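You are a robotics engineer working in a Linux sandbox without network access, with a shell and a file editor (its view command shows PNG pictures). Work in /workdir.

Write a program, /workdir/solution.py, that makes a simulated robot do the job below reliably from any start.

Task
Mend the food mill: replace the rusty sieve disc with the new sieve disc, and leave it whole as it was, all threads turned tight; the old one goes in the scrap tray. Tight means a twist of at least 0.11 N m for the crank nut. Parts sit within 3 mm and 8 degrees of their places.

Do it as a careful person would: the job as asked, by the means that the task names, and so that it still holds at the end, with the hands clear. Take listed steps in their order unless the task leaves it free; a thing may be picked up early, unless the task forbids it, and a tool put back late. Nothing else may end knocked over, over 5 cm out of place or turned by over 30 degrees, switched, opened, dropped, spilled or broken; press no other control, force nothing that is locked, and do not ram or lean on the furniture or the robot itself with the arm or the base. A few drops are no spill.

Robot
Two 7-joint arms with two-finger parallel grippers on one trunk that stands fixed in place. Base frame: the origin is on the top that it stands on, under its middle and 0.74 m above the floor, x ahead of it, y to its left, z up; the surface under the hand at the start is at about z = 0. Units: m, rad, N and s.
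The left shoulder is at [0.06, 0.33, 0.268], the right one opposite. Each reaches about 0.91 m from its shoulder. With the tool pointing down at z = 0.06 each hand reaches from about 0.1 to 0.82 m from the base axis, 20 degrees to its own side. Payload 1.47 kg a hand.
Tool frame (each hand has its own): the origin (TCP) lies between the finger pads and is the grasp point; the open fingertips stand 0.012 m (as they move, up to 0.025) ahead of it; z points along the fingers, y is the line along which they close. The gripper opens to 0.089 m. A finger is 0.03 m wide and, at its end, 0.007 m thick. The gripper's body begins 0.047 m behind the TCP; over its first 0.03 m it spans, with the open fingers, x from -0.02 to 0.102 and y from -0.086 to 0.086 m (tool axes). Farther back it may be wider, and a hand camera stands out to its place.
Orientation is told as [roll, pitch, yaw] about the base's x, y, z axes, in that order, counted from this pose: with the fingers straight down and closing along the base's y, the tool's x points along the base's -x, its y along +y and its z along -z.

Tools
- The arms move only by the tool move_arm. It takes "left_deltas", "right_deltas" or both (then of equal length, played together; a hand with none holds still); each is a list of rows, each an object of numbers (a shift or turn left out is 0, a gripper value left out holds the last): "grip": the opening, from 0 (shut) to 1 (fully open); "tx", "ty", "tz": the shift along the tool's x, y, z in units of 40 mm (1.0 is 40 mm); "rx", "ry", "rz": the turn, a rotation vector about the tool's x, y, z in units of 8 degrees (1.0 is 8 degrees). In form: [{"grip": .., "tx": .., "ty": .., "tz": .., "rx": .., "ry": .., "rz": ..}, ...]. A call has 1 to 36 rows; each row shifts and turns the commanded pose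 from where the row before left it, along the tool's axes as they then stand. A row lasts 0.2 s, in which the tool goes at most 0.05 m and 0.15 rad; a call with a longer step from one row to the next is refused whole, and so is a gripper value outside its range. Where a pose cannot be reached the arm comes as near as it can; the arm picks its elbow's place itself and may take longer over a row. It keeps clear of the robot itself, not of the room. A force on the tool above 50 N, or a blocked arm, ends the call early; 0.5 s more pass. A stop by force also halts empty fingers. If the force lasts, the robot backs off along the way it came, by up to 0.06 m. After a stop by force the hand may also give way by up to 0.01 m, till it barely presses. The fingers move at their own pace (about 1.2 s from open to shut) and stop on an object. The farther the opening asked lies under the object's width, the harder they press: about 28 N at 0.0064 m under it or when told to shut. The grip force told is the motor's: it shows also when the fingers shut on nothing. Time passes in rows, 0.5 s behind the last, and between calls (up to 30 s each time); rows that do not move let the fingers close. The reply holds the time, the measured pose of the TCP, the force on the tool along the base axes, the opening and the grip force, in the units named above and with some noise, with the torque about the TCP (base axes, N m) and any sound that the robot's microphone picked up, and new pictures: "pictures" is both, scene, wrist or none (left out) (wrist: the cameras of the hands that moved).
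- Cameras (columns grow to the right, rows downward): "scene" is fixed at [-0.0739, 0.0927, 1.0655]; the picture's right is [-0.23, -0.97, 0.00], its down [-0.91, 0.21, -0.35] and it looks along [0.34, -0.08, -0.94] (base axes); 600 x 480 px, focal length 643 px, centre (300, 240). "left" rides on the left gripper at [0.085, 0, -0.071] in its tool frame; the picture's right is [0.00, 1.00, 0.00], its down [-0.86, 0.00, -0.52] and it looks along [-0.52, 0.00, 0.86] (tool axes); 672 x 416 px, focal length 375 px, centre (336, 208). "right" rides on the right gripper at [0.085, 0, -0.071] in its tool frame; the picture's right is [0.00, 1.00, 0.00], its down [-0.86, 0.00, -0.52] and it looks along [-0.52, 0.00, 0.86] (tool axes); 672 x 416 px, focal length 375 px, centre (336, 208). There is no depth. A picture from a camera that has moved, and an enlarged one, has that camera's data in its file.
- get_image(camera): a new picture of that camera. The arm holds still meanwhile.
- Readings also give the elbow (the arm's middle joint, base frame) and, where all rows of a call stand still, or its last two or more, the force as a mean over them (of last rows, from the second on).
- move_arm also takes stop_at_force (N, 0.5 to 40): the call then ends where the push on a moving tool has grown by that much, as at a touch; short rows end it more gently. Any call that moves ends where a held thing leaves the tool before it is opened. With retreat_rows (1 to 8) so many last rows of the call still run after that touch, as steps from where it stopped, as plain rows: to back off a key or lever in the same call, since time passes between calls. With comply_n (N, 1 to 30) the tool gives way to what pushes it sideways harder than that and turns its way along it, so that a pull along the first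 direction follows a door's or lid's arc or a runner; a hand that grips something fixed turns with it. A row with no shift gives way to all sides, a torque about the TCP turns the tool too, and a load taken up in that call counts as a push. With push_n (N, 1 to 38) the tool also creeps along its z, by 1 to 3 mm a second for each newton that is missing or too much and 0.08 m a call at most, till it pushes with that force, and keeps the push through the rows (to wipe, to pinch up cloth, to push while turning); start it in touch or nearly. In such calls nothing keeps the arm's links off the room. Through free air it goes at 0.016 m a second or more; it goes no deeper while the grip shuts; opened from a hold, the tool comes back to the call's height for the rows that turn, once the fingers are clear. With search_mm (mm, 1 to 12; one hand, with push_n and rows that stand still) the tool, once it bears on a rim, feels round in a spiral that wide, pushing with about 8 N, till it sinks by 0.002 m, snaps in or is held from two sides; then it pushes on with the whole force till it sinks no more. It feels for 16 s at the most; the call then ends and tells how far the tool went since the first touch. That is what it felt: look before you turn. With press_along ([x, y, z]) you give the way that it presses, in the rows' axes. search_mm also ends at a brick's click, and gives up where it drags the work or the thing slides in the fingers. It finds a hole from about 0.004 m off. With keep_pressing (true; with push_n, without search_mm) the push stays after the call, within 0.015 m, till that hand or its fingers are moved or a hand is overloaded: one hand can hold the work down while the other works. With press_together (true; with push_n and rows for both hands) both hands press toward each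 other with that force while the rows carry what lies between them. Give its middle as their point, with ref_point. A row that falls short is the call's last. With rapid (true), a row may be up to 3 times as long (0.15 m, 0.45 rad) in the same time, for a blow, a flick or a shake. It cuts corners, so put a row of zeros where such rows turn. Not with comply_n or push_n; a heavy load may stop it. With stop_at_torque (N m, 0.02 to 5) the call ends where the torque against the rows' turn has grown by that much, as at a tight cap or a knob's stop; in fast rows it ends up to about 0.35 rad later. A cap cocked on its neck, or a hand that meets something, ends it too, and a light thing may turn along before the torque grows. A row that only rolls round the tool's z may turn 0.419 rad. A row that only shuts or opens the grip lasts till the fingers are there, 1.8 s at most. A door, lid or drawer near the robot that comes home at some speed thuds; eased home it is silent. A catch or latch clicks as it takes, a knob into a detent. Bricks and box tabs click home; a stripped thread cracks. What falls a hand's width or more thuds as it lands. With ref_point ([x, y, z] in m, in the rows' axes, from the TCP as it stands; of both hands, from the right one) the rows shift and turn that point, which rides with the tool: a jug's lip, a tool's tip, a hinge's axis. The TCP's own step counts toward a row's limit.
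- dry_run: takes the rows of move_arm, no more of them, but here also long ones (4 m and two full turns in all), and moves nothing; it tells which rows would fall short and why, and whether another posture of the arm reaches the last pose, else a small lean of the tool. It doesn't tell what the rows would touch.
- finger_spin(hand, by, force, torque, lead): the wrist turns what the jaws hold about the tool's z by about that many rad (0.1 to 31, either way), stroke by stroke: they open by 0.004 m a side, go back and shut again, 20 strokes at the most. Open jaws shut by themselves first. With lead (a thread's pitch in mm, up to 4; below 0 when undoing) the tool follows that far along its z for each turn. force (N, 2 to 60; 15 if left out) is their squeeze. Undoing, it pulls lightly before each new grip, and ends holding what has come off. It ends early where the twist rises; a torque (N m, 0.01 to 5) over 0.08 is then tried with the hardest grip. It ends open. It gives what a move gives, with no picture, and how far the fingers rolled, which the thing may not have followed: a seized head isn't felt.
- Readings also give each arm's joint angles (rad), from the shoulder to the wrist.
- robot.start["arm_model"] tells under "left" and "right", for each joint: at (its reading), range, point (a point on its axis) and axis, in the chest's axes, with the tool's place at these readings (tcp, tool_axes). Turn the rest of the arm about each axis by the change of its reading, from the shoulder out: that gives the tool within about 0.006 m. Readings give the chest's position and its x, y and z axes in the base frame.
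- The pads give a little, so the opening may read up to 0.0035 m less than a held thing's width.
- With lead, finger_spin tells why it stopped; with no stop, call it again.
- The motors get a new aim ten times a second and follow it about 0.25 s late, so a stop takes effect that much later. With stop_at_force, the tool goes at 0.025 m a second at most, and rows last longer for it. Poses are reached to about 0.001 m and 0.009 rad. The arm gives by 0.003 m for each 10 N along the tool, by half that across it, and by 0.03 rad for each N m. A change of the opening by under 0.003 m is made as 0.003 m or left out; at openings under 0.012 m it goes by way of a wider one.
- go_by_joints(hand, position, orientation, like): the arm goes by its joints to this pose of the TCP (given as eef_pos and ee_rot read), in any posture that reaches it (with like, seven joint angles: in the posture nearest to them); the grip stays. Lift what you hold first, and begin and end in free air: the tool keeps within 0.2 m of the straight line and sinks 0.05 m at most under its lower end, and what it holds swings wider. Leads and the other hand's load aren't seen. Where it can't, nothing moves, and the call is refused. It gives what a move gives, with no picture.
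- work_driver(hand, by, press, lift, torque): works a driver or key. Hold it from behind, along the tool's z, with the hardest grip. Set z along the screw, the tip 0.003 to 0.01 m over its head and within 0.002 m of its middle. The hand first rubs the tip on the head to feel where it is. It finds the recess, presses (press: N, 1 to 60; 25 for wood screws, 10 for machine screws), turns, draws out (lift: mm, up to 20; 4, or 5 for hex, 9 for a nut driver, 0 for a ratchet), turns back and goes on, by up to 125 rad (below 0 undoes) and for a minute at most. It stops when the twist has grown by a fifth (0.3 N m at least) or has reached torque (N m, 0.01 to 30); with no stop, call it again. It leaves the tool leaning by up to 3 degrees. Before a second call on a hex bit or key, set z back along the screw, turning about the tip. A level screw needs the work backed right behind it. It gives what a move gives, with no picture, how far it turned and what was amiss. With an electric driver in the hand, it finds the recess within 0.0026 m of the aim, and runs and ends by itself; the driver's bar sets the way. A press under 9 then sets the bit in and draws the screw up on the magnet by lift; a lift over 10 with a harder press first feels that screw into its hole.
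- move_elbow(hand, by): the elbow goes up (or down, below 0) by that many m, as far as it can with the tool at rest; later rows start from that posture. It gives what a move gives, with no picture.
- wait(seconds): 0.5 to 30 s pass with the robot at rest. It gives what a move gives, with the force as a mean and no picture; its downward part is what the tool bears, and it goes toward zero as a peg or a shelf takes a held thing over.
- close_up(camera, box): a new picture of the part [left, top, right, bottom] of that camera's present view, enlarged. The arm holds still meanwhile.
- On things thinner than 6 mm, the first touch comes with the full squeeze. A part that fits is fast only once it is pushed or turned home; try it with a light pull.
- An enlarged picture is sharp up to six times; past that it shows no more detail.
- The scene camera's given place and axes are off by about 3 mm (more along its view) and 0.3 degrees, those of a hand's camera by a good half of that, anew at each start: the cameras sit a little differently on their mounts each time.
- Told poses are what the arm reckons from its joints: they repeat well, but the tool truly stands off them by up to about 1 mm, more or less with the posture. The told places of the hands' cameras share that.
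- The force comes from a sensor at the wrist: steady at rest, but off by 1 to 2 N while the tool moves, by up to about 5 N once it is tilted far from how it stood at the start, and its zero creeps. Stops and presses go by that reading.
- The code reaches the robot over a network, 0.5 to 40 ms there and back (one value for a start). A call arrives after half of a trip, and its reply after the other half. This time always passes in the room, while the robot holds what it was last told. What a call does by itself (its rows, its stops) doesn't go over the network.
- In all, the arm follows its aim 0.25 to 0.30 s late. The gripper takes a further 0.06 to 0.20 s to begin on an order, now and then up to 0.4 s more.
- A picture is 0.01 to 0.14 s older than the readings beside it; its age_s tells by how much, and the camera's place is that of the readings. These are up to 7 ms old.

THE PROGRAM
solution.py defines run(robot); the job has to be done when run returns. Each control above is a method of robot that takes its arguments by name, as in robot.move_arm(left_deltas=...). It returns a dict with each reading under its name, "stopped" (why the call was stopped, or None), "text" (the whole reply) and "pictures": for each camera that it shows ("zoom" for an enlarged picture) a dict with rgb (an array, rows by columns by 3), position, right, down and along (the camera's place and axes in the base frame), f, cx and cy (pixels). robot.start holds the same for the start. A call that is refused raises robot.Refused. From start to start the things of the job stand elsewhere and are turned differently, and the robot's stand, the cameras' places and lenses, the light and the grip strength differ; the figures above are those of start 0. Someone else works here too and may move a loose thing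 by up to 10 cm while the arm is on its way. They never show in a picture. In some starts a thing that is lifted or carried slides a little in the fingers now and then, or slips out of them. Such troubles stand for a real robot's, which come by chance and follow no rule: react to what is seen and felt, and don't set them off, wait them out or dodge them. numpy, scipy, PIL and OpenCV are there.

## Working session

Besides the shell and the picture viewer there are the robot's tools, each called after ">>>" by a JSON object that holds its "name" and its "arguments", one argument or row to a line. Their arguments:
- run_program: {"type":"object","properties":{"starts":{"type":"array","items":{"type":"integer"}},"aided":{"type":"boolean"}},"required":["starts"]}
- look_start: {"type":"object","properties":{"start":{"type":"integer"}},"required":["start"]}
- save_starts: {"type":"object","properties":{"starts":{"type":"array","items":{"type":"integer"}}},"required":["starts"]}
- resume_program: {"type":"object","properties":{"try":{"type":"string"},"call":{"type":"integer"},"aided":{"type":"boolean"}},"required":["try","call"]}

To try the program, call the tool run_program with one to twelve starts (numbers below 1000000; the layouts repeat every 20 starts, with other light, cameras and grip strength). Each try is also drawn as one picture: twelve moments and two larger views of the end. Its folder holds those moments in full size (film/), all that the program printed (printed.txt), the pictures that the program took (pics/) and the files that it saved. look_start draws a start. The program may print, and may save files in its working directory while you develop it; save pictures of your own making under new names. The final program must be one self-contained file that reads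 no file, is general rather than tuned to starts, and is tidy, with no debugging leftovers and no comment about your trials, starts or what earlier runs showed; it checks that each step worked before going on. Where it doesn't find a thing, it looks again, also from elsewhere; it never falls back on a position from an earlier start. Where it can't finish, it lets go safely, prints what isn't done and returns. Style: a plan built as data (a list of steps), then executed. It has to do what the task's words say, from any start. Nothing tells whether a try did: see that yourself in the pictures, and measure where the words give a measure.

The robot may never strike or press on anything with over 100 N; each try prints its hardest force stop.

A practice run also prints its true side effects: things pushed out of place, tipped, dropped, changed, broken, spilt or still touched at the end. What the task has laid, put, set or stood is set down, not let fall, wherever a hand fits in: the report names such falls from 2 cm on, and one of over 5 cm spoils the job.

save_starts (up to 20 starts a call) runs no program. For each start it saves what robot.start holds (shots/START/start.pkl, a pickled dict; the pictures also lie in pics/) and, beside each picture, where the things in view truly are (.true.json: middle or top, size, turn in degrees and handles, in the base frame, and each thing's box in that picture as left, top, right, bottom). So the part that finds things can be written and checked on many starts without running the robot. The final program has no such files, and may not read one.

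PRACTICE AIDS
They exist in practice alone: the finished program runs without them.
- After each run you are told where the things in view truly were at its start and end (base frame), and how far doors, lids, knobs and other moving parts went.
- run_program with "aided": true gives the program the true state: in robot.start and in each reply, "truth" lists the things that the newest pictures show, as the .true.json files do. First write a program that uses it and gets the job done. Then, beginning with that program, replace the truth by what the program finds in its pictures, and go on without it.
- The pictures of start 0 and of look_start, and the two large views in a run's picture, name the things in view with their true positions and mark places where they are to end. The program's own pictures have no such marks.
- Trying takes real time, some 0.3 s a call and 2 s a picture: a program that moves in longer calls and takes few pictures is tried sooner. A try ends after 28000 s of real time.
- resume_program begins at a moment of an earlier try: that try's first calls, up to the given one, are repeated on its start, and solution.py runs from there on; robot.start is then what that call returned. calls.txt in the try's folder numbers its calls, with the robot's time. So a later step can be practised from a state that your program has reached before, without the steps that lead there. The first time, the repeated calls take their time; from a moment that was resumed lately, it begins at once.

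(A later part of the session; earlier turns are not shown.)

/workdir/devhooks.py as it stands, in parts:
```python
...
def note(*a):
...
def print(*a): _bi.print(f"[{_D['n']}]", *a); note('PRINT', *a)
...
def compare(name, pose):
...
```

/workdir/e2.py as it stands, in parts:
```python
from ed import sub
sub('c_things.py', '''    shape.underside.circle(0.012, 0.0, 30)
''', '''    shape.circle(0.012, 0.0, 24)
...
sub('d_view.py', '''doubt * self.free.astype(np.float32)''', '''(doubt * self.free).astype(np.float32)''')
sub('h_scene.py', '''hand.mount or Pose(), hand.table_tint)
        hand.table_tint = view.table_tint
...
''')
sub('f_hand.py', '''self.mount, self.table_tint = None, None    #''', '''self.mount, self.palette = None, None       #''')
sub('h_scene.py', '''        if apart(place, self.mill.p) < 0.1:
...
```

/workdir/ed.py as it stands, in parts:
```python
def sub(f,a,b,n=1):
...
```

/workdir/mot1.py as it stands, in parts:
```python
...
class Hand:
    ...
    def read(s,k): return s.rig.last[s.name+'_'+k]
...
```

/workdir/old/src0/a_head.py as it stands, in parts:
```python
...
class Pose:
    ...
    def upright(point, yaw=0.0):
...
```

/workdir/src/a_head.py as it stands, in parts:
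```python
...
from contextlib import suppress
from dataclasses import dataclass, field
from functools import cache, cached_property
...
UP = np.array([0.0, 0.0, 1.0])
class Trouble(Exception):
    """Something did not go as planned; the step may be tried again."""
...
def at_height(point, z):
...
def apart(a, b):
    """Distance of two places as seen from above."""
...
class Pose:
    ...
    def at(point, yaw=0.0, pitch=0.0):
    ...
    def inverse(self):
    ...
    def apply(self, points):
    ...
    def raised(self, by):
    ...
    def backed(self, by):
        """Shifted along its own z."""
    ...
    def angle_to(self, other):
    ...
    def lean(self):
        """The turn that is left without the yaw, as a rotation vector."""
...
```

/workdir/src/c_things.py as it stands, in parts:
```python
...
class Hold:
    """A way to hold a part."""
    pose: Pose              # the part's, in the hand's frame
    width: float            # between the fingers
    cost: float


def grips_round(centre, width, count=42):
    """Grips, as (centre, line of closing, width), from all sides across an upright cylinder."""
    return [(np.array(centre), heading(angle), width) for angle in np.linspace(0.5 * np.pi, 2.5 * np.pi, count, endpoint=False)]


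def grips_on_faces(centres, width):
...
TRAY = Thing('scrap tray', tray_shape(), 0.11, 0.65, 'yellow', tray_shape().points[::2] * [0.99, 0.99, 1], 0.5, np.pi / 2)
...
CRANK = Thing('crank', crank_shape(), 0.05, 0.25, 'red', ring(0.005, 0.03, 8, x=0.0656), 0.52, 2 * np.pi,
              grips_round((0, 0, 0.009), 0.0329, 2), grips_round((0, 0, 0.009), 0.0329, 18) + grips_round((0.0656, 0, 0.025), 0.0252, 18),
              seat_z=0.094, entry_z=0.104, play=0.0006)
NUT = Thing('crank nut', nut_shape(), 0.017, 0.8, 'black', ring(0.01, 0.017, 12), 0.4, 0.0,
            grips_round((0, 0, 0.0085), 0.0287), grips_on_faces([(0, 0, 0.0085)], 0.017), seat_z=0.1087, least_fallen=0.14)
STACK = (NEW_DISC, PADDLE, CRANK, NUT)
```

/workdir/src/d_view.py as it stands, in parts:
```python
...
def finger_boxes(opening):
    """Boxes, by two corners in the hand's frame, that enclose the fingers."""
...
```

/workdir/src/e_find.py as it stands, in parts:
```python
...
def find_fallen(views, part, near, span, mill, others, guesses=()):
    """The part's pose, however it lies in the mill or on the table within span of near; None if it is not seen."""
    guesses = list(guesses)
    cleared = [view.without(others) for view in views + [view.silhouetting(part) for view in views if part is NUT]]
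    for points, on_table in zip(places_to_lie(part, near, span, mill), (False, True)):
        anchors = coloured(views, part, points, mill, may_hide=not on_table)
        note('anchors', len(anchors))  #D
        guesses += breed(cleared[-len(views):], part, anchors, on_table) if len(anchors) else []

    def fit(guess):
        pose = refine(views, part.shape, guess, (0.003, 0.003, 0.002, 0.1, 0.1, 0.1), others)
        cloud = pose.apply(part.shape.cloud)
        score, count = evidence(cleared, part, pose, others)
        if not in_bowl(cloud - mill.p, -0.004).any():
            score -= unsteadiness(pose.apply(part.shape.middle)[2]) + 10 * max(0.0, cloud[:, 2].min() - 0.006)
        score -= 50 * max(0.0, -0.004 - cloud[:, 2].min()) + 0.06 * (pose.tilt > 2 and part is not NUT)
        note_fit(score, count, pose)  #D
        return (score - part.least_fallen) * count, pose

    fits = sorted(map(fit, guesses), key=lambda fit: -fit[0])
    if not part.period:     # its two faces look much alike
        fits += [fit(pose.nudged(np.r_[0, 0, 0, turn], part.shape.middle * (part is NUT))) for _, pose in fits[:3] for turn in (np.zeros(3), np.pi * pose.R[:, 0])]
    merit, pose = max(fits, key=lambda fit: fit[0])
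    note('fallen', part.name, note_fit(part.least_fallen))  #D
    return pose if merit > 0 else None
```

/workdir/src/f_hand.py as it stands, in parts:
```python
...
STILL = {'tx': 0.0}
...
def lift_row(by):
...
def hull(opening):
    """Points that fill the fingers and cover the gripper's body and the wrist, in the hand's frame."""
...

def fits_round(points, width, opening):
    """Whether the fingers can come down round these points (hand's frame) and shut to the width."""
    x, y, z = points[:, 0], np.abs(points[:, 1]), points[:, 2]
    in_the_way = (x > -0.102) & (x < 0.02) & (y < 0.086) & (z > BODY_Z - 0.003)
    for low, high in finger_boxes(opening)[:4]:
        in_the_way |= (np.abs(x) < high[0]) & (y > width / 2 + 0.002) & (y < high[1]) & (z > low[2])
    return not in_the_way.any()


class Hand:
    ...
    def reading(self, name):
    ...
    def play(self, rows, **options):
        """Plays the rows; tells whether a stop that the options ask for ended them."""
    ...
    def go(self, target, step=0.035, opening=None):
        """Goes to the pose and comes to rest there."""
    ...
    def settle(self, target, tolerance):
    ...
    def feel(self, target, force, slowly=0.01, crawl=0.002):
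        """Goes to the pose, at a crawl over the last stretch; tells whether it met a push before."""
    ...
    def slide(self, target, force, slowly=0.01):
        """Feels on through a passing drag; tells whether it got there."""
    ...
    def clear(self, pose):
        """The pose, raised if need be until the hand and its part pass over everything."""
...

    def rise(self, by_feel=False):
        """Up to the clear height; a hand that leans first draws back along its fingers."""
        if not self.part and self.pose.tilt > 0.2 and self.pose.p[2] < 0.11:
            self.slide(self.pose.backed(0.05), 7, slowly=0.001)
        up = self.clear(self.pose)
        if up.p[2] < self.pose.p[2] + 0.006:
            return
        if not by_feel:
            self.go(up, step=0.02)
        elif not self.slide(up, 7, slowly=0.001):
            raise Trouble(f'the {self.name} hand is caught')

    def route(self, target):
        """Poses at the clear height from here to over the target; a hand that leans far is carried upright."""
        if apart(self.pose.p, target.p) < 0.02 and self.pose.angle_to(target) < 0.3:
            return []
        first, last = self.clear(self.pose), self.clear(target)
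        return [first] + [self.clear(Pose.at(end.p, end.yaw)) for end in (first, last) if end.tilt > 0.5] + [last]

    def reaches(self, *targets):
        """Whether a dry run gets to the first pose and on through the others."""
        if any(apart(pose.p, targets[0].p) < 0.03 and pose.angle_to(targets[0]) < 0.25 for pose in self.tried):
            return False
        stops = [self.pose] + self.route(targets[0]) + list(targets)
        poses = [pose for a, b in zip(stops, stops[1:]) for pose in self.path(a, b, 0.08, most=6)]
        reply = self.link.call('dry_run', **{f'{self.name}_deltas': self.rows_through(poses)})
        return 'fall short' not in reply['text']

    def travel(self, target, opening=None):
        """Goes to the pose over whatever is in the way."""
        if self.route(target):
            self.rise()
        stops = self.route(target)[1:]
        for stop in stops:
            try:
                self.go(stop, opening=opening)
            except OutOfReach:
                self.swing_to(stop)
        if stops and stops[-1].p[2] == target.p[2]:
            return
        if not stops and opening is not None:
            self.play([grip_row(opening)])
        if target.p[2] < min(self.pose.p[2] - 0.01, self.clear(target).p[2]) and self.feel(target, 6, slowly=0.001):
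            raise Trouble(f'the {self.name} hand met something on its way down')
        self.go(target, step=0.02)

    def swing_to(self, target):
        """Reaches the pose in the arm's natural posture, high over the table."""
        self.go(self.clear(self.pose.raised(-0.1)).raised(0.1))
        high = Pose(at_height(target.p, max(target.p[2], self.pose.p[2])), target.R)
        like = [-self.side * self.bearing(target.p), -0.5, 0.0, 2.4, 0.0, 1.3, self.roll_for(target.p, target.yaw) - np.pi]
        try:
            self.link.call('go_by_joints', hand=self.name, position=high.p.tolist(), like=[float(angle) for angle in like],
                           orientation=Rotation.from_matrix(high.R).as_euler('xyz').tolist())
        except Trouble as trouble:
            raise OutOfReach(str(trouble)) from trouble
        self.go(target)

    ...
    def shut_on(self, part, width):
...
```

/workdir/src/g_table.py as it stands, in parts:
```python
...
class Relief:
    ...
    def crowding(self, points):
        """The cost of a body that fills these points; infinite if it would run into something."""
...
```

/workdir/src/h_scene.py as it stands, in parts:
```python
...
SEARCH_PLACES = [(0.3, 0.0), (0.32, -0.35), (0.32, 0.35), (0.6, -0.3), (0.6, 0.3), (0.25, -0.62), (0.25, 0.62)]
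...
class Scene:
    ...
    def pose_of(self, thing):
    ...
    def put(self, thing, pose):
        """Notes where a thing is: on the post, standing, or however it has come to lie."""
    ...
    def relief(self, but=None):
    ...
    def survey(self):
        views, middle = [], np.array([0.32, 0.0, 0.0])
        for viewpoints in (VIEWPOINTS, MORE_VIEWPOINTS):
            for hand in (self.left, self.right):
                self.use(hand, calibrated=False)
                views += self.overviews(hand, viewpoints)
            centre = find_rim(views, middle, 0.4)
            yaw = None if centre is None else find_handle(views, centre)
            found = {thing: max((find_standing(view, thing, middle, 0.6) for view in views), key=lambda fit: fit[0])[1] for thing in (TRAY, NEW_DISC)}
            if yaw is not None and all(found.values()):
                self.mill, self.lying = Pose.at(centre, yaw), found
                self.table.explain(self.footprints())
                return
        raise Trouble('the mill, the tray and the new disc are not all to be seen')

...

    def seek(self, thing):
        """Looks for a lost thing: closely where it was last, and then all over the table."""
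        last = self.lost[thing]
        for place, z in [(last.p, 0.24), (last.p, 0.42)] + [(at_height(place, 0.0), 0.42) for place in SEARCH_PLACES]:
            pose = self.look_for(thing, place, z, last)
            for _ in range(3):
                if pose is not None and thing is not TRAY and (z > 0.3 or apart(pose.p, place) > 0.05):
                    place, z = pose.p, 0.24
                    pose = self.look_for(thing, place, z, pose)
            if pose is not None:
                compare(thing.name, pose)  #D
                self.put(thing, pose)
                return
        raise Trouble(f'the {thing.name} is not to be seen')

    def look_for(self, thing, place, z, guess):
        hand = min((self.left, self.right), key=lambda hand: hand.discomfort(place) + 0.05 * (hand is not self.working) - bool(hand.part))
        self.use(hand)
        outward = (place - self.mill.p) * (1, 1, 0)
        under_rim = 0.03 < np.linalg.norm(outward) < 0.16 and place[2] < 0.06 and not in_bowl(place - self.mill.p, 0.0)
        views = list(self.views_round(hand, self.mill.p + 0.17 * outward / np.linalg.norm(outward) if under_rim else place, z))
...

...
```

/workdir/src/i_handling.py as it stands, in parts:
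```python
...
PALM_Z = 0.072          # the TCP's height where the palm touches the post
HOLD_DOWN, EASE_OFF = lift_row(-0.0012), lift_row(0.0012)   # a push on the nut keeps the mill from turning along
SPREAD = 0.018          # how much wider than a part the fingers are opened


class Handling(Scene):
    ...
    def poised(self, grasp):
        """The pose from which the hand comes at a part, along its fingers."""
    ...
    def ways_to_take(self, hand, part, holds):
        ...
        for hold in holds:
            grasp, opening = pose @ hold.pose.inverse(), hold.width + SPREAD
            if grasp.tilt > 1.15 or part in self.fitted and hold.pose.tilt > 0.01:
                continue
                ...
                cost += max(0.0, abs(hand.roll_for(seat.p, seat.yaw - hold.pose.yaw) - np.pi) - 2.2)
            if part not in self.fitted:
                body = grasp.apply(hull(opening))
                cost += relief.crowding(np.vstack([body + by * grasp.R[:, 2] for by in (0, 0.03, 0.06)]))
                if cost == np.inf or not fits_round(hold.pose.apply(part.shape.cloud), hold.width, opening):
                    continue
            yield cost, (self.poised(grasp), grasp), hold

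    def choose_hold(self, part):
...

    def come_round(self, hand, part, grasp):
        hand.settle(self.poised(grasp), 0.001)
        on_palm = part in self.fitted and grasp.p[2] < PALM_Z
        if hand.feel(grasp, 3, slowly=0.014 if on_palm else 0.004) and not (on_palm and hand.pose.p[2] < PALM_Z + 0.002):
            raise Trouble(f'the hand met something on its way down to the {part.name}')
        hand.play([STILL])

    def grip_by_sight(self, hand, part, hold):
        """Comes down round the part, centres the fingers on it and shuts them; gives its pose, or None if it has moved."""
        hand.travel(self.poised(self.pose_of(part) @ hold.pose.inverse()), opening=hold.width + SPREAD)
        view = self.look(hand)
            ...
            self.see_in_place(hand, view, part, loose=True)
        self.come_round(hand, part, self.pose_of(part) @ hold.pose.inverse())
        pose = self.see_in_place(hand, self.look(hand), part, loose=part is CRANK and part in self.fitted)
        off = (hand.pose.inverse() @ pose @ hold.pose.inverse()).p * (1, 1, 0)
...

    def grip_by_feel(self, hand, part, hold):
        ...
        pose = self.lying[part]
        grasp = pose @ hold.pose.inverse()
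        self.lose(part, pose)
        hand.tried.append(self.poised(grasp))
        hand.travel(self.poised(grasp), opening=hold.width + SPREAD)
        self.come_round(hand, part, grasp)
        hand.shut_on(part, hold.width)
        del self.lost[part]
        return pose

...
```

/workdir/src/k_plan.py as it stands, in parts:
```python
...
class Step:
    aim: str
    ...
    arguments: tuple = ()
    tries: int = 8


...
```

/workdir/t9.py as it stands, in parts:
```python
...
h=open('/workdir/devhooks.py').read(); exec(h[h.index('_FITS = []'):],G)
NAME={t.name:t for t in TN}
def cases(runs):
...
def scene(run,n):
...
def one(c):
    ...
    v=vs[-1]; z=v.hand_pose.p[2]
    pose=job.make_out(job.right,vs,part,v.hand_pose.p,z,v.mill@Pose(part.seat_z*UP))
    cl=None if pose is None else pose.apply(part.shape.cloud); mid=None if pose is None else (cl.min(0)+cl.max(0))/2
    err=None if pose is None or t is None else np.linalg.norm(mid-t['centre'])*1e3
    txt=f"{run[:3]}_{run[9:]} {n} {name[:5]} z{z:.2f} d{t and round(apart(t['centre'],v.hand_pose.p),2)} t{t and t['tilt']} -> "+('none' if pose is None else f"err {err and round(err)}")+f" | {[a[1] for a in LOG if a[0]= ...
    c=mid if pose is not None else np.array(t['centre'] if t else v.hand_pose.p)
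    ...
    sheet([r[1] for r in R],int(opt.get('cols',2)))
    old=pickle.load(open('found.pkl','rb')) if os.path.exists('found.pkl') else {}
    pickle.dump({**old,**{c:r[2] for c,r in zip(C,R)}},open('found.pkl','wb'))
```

```bash
cd /workdir; cat > e1.py <<'E'
from ed import sub
sub('e_find.py','''    """The part's pose, however it lies in the mill or on the table within span of near; None if it is not seen."""''',
'''    """The part's pose, however it lies in the mill or on the table within span of near, after the evidence that it has to spare."""''')
sub('e_find.py','''        return (score - part.least_fallen) * count, pose

    fits = sorted(map(fit, guesses), key=lambda fit: -fit[0])
''','''        return (score - part.least_fallen) * count, score - part.least_fallen, pose

    fits = sorted(map(fit, guesses), key=lambda fit: -fit[0])
''')
sub('e_find.py','for _, pose in fits[:3] for turn','for *_, pose in fits[:3] for turn')
sub('e_find.py','''    merit, pose = max(fits, key=lambda fit: fit[0])
''','''    _, spare, pose = max(fits, key=lambda fit: fit[0])
''')
sub('e_find.py','    return pose if merit > 0 else None','    return (spare, pose) if spare > 0 else (0, None)')
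sub('e_find.py','''however it lies in the mill or on the table within span of near, after the evidence that it has to spare."""''','''however it lies in the mill or on the table within span of near."""''')
sub('e_find.py','''"""The part's pose, however it lies''','''"""The evidence to spare and the part's pose, however it lies''')
s=open('src/h_scene.py').read(); i=s.index('    def seek('); j=s.index('    def look_for(')
open('src/h_scene.py','w').write(s[:i]+'''    def seek(self, thing):
        """Looks for a lost thing: closely where it was last, and then all over the table, until it is sure."""
        last, best = self.lost[thing], (0, None)
        for place, z in [(last.p, 0.24), (last.p, 0.42)] + [(at_height(place, 0.0), 0.42) for place in SEARCH_PLACES]:
            spare, pose = self.look_for(thing, place, z, last)
            for _ in range(3):
                if pose is not None and thing is not TRAY and (z > 0.3 or apart(pose.p, place) > 0.05):
                    place, z = pose.p, 0.24
                    spare, pose = self.look_for(thing, place, z, pose)
            best = max(best, (spare, pose), key=lambda fit: fit[0])
            if spare > 0.1:
                break
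        if best[1] is None:
            raise Trouble(f'the {thing.name} is not to be seen')
        compare(thing.name, best[1])  #D
        self.put(thing, best[1])

'''+s[j:])
sub('h_scene.py','''for view in views), key=lambda fit: fit[0])[1]
        views =''','''for view in views), key=lambda fit: fit[0])
        views =''')
# grips
sub('c_things.py','''grips_round((0, 0, 0.009), 0.0329, 2), grips_round((0, 0, 0.009), 0.0329, 18) + grips_round((0.0656, 0, 0.025), 0.0252, 18),
''','''grips_round((0, 0, 0.009), 0.0329, 2),
              grips_round((0, 0, 0.009), 0.0329, 18) + grips_round((0.0656, 0, 0.025), 0.0252, 18)
              + grips_round((0.035, 0, 0.002), 0.016, 2) + grips_on_faces([(0, 0, 0.007)], 0.014) + grips_on_faces([(0.035, 0, 0.002)], 0.004),
''')
sub('c_things.py','''    cost: float

''','''    cost: float
    spread: float = 0.018   # how much wider they are opened

    @property
    def opening(self):
        return self.width + self.spread

''')
sub('a_head.py','import dataclass, field','import dataclass, field, replace')
sub('i_handling.py','''SPREAD = 0.018          # how much wider than a part the fingers are opened
''','')
sub('i_handling.py','''            grasp, opening = pose @ hold.pose.inverse(), hold.width + SPREAD
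''','''            grasp = pose @ hold.pose.inverse()
''')
sub('i_handling.py','''            if part not in self.fitted:
                body = grasp.apply(hull(opening))
                cost += relief.crowding(np.vstack([body + by * grasp.R[:, 2] for by in (0, 0.03, 0.06)]))
                if cost == np.inf or not fits_round(hold.pose.apply(part.shape.cloud), hold.width, opening):
                    continue
            yield cost, (self.poised(grasp), grasp), hold
''','''            for extra, variant in ((0.0, hold), (0.6, replace(hold, spread=0.009))):
                if part not in self.fitted:
                    extra += relief.crowding(grasp.apply(swept_hull(variant.opening)))
                if part in self.fitted or extra < np.inf and fits_round(hold.pose.apply(part.shape.cloud), variant):
                    yield cost + extra, (self.poised(grasp), grasp), variant
                    break
''')
s=open('src/i_handling.py').read().replace('opening=hold.width + SPREAD','opening=hold.opening'); open('src/i_handling.py','w').write(s)
sub('f_hand.py','''def fits_round(points, width, opening):
    """Whether the fingers can come down round these points (hand's frame) and shut to the width."""''','''@cache
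def swept_hull(opening):
    return np.vstack([hull(opening) + by * UP for by in (0, 0.03, 0.06)])


def fits_round(points, hold):
    """Whether the fingers can come down round these points (hand's frame) and shut for this hold."""''')
sub('f_hand.py','''finger_boxes(opening)[:4]:
        in_the_way |= (np.abs(x) < high[0]) & (y > width / 2 + 0.002)''','''finger_boxes(hold.opening)[:4]:
        in_the_way |= (np.abs(x) < high[0]) & (y > hold.width / 2 + 0.002)''')
sub('i_handling.py','''        self.come_round(hand, part, grasp)
        hand.shut_on(part, hold.width)
''','''        hand.settle(self.poised(grasp), 0.001)
        if not hand.slide(grasp, 3, slowly=0.006):
            note('touched', np.linalg.norm(hand.pose.p - grasp.p), hand.reading('force'))  #D
            if np.linalg.norm(hand.pose.p - grasp.p) > 0.005:
                raise Trouble(f'the hand met something on its way to the {part.name}')
            hand.play([lift_row(0.002)])
        hand.shut_on(part, hold.width)
''')
sub('i_handling.py','''    def come_round(self, hand, part, grasp):
        hand.settle(self.poised(grasp), 0.001)
        on_palm = part in self.fitted and grasp.p[2] < PALM_Z
        if hand.feel(grasp, 3, slowly=0.014 if on_palm else 0.004) and not (on_palm and hand.pose.p[2] < PALM_Z + 0.002):
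            raise Trouble(f'the hand met something on its way down to the {part.name}')
        hand.play([STILL])

''','')
sub('i_handling.py','''        self.come_round(hand, part, self.pose_of(part) @ hold.pose.inverse())
''','''        grasp = self.pose_of(part) @ hold.pose.inverse()
        hand.settle(self.poised(grasp), 0.001)
        on_palm = part in self.fitted and grasp.p[2] < PALM_Z
        if hand.feel(grasp, 3, slowly=0.014 if on_palm else 0.004) and not (on_palm and hand.pose.p[2] < PALM_Z + 0.002):
            hand.tried.append(self.poised(grasp))
            raise Trouble(f'the hand met something on its way down to the {part.name}')
        hand.play([STILL])
''')
s=open('src/f_hand.py').read(); i=s.index('    def rise('); j=s.index('    def reaches(')
open('src/f_hand.py','w').write(s[:i]+'''    def rise(self, by_feel=False):
        """Up to the clear height. A hand that leans first draws back along its fingers, and ends upright."""
        if self.pose.tilt > 0.2 and self.pose.p[2] < 0.11:
            self.slide(self.pose.backed(0.06), 7, slowly=0.001)
        up = self.clear(self.pose)
        with suppress(OutOfReach):
            if up.p[2] > self.pose.p[2] + 0.006:
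                if not by_feel:
                    self.go(up, step=0.02)
                elif not self.slide(up, 7, slowly=0.001):
                    raise Trouble(f'the {self.name} hand is caught')
        if up.tilt > 0.5:
            self.get_to(self.clear(Pose.at(up.p, up.yaw)))

    def route(self, target):
        """Poses at the clear height from here to over the target, with the hand upright on the way."""
        if apart(self.pose.p, target.p) < 0.02 and self.pose.angle_to(target) < 0.3:
            return []
        first, last = self.clear(self.pose), self.clear(target)
        return [first] + ([self.clear(Pose.at(last.p, last.yaw))] if last.tilt > 0.5 else []) + [last]

'''+s[j:])
sub('f_hand.py','''            try:
                self.go(stop, opening=opening)
            except OutOfReach:
                self.swing_to(stop)
''','''            self.get_to(stop, opening)
''')
sub('f_hand.py','''    def swing_to(self, target):
        """Reaches the pose in the arm's natural posture, high over the table."""
        self.go(self.clear(self.pose.raised(-0.1)).raised(0.1))
''','''    def get_to(self, target, opening=None):
        """Goes to a pose in free air; where the arm falls short, by way of its natural posture high over the table."""
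        with suppress(OutOfReach):
            return self.go(target, opening=opening)
        with suppress(OutOfReach):
            self.go(self.clear(self.pose.raised(-0.1)).raised(0.1))
''')
sub('k_plan.py','tries: int = 8','tries: int = 12')
E
python3 e1.py; sed -i 's/    pose=job.make_out/    _,pose=job.make_out/' t9.py; cat > t10.py <<'E'
# offline test of the grasp choice for found poses:  t10.py run:n ...
from t9 import *
F=pickle.load(open('found.pkl','rb'))
for c in cases(sys.argv[1:]):
    if not F.get(c): continue
    part=NAME[c[2]]; job,vs=scene(*c[:2]); job.put(part,Pose(*F[c])); hand=job.right; hand.link.readings.update({'right_joint angles':vs[-1].e['joints']}); t0=time.process_time()
    o=sorted(job.ways_to_take(hand,part,part.all_holds),key=lambda o:o[0])
    print(c,len(o),f'{time.process_time()-t0:.0f}s',*[f"| {k:.1f} w{h.width} s{h.spread} lean{np.degrees(p[1].lean[:2]).round()} ht{np.degrees(h.pose.tilt):.0f}" for k,p,h in o[:1]+[x for x in o if x[2].width!=o[0][2].width][:1]])
E
export OMP_NUM_THREADS=1 OPENBLAS_NUM_THREADS=1; python3 t9.py 034 max=3 w=150; python3 t10.py 036_start1:241,170 036_start8:365,107 036_start3:114,173,268 036_start5:105 036_start6:255 036_start9:83,338 034_start18:83,120 034_start20:83 034_start21:93 034_start12:121
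```

```text
0 034_12 81 crank z0.24 d0.13 t0 -> err 0 | [1367, 222] 11s 0.45x346@(0.400,-0.045,0.117)/0 0.18x370@(0.399,-0.046,0.135)/175 0.06x14@(0.554,-0.021,0.02
1 034_12 87 crank z0.24 d0.0 t0 -> err 1 | [2585, 166] 11s 0.30x320@(0.400,-0.045,0.117)/2 0.20x358@(0.400,-0.045,0.137)/179 -0.14x78@(0.549,-0.059,0.01
2 034_12 121 crank z0.24 d0.05 t90 -> err 2 | [35, 287] 11s 0.39x278@(0.459,-0.321,0.017)/92 0.28x274@(0.443,-0.315,0.017)/90 0.00x0@(0.400,-0.045,0.109
3 034_18 83 crank z0.24 d0.06 t90 -> err 3 | [1873, 222] 7s 0.28x288@(0.398,-0.004,0.048)/91 0.15x244@(0.412,0.009,0.049)/101 -0.00x0@(0.566,0.046,0.020
4 034_18 120 crank z0.24 d0.04 t90 -> err 2 | [1957, 42] 6s 0.26x276@(0.400,-0.004,0.047)/82 0.01x6@(0.570,-0.051,0.011)/65 0.12x44@(0.564,-0.051,0.020)
5 034_20 83 crank z0.24 d0.14 t90 -> err 2 | [2894, 97] 7s 0.46x240@(0.237,-0.095,0.048)/91 0.42x218@(0.223,-0.082,0.048)/86 0.29x228@(0.225,-0.086,0.05
6 034_20 89 crank z0.24 d0.39 t90 -> none | [0, 29] 2s 0.00x0@(0.219,-0.040,0.109)/0 0.00x0@(0.219,-0.040,0.126)/180 -0.46x46@(0.663,-0.334,0.021)/124
7 034_21 87 crank z0.24 d0.1 t90 -> err 2 | [1082, 165] 11s 0.33x324@(0.352,0.164,0.014)/90 0.27x344@(0.341,0.180,0.014)/83 0.00x0@(0.204,-0.065,0.109)/
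8 034_21 93 crank z0.24 d0.12 t90 -> err 2 | [54, 196] 11s 0.47x226@(0.352,0.164,0.014)/92 0.24x208@(0.342,0.179,0.012)/87 0.00x0@(0.204,-0.065,0.109)/0
9 034_21 121 crank z0.24 d0.2 t90 -> err 3 | [1282, 236] 7s 0.30x192@(0.352,0.165,0.015)/89 0.23x222@(0.351,0.179,0.015)/94 0.22x244@(0.344,0.167,0.022)
('036_start1', 170, 'rusty sieve disc') 348 5s | 0.5 w0.0215 s0.018 lean[-2. 20.] ht24 | 3.7 w0.003 s0.018 lean[ 47. -15.] ht90
('036_start1', 241, 'new sieve disc') 714 2s | 0.2 w0.0215 s0.018 lean[ 1. -0.] ht0
('036_start8', 107, 'crank') 169 1s | 1.5 w0.0329 s0.018 lean[24. -5.] ht72 | 1.5 w0.0252 s0.018 lean[-4. 30.] ht48
('036_start8', 365, 'new sieve disc') 0 1s
('036_start3', 114, 'crank') 17 1s | 1.3 w0.0252 s0.018 lean[-9. 64.] ht36
('036_start3', 173, 'crank') 16 1s | 1.4 w0.0252 s0.018 lean[-10.  55.] ht36 | 3.8 w0.014 s0.018 lean[ 2. 65.] ht90
('036_start3', 268, 'crank') 21 1s | 1.3 w0.0252 s0.018 lean[-11.  55.] ht36 | 3.8 w0.014 s0.018 lean[ 2. 65.] ht90
('036_start5', 105, 'crank') 2 4s | 8.1 w0.0329 s0.009 lean[-3.  0.] ht168
('036_start6', 255, 'paddle') 61 1s | 2.9 w0.0218 s0.018 lean[-12. -29.] ht84
('036_start9', 83, 'crank nut') 401 1s | 4.0 w0.0287 s0.018 lean[ -1. -35.] ht144
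('036_start9', 338, 'paddle') 48 1s | 2.3 w0.0218 s0.018 lean[ 4. 66.] ht48
('034_start18', 83, 'crank nut') 0 1s
('034_start18', 120, 'crank nut') 1 1s | 4.4 w0.017 s0.018 lean[-8. 13.] ht90
('034_start20', 83, 'crank nut') 0 1s
('034_start21', 93, 'crank nut') 156 0s | 1.8 w0.0287 s0.018 lean[  9. -20.] ht72 | 3.5 w0.017 s0.018 lean[  2. -17.] ht90
('034_start12', 121, 'crank nut') 271 0s | 0.6 w0.0287 s0.018 lean[14. 55.] ht36 | 2.3 w0.017 s0.018 lean[ -2. -29.] ht90
```

```bash
cd /workdir && ls && wc -l src/*
```

```text
a.png
aided1.py
b.png
build.py
dev.py
devhooks.py
e1.py
e2.py
ed.py
found.pkl
lastv.py
lg.sh
m0.png
m1.png
m2l.pkl
m2left.pkl
m2r.pkl
m2right.pkl
m9r.pkl
mj2.pkl
mj9.pkl
mont.py
mot1.py
old
pics
runs
shots
solution.py
src
start0
t1.py
t10.py
t2.py
t3.py
t4.py
t5.py
t6.py
t7.py
t8.py
t9.py
x1.py
x2.py
x3.py
x4.py
xdrop.py
yaws.py
   115 src/a_head.py
   102 src/b_shape.py
   212 src/c_things.py
   228 src/d_view.py
   291 src/e_find.py
   316 src/f_hand.py
    71 src/g_table.py
   245 src/h_scene.py
   245 src/i_handling.py
   211 src/j_job.py
    58 src/k_plan.py
  2094 total
```

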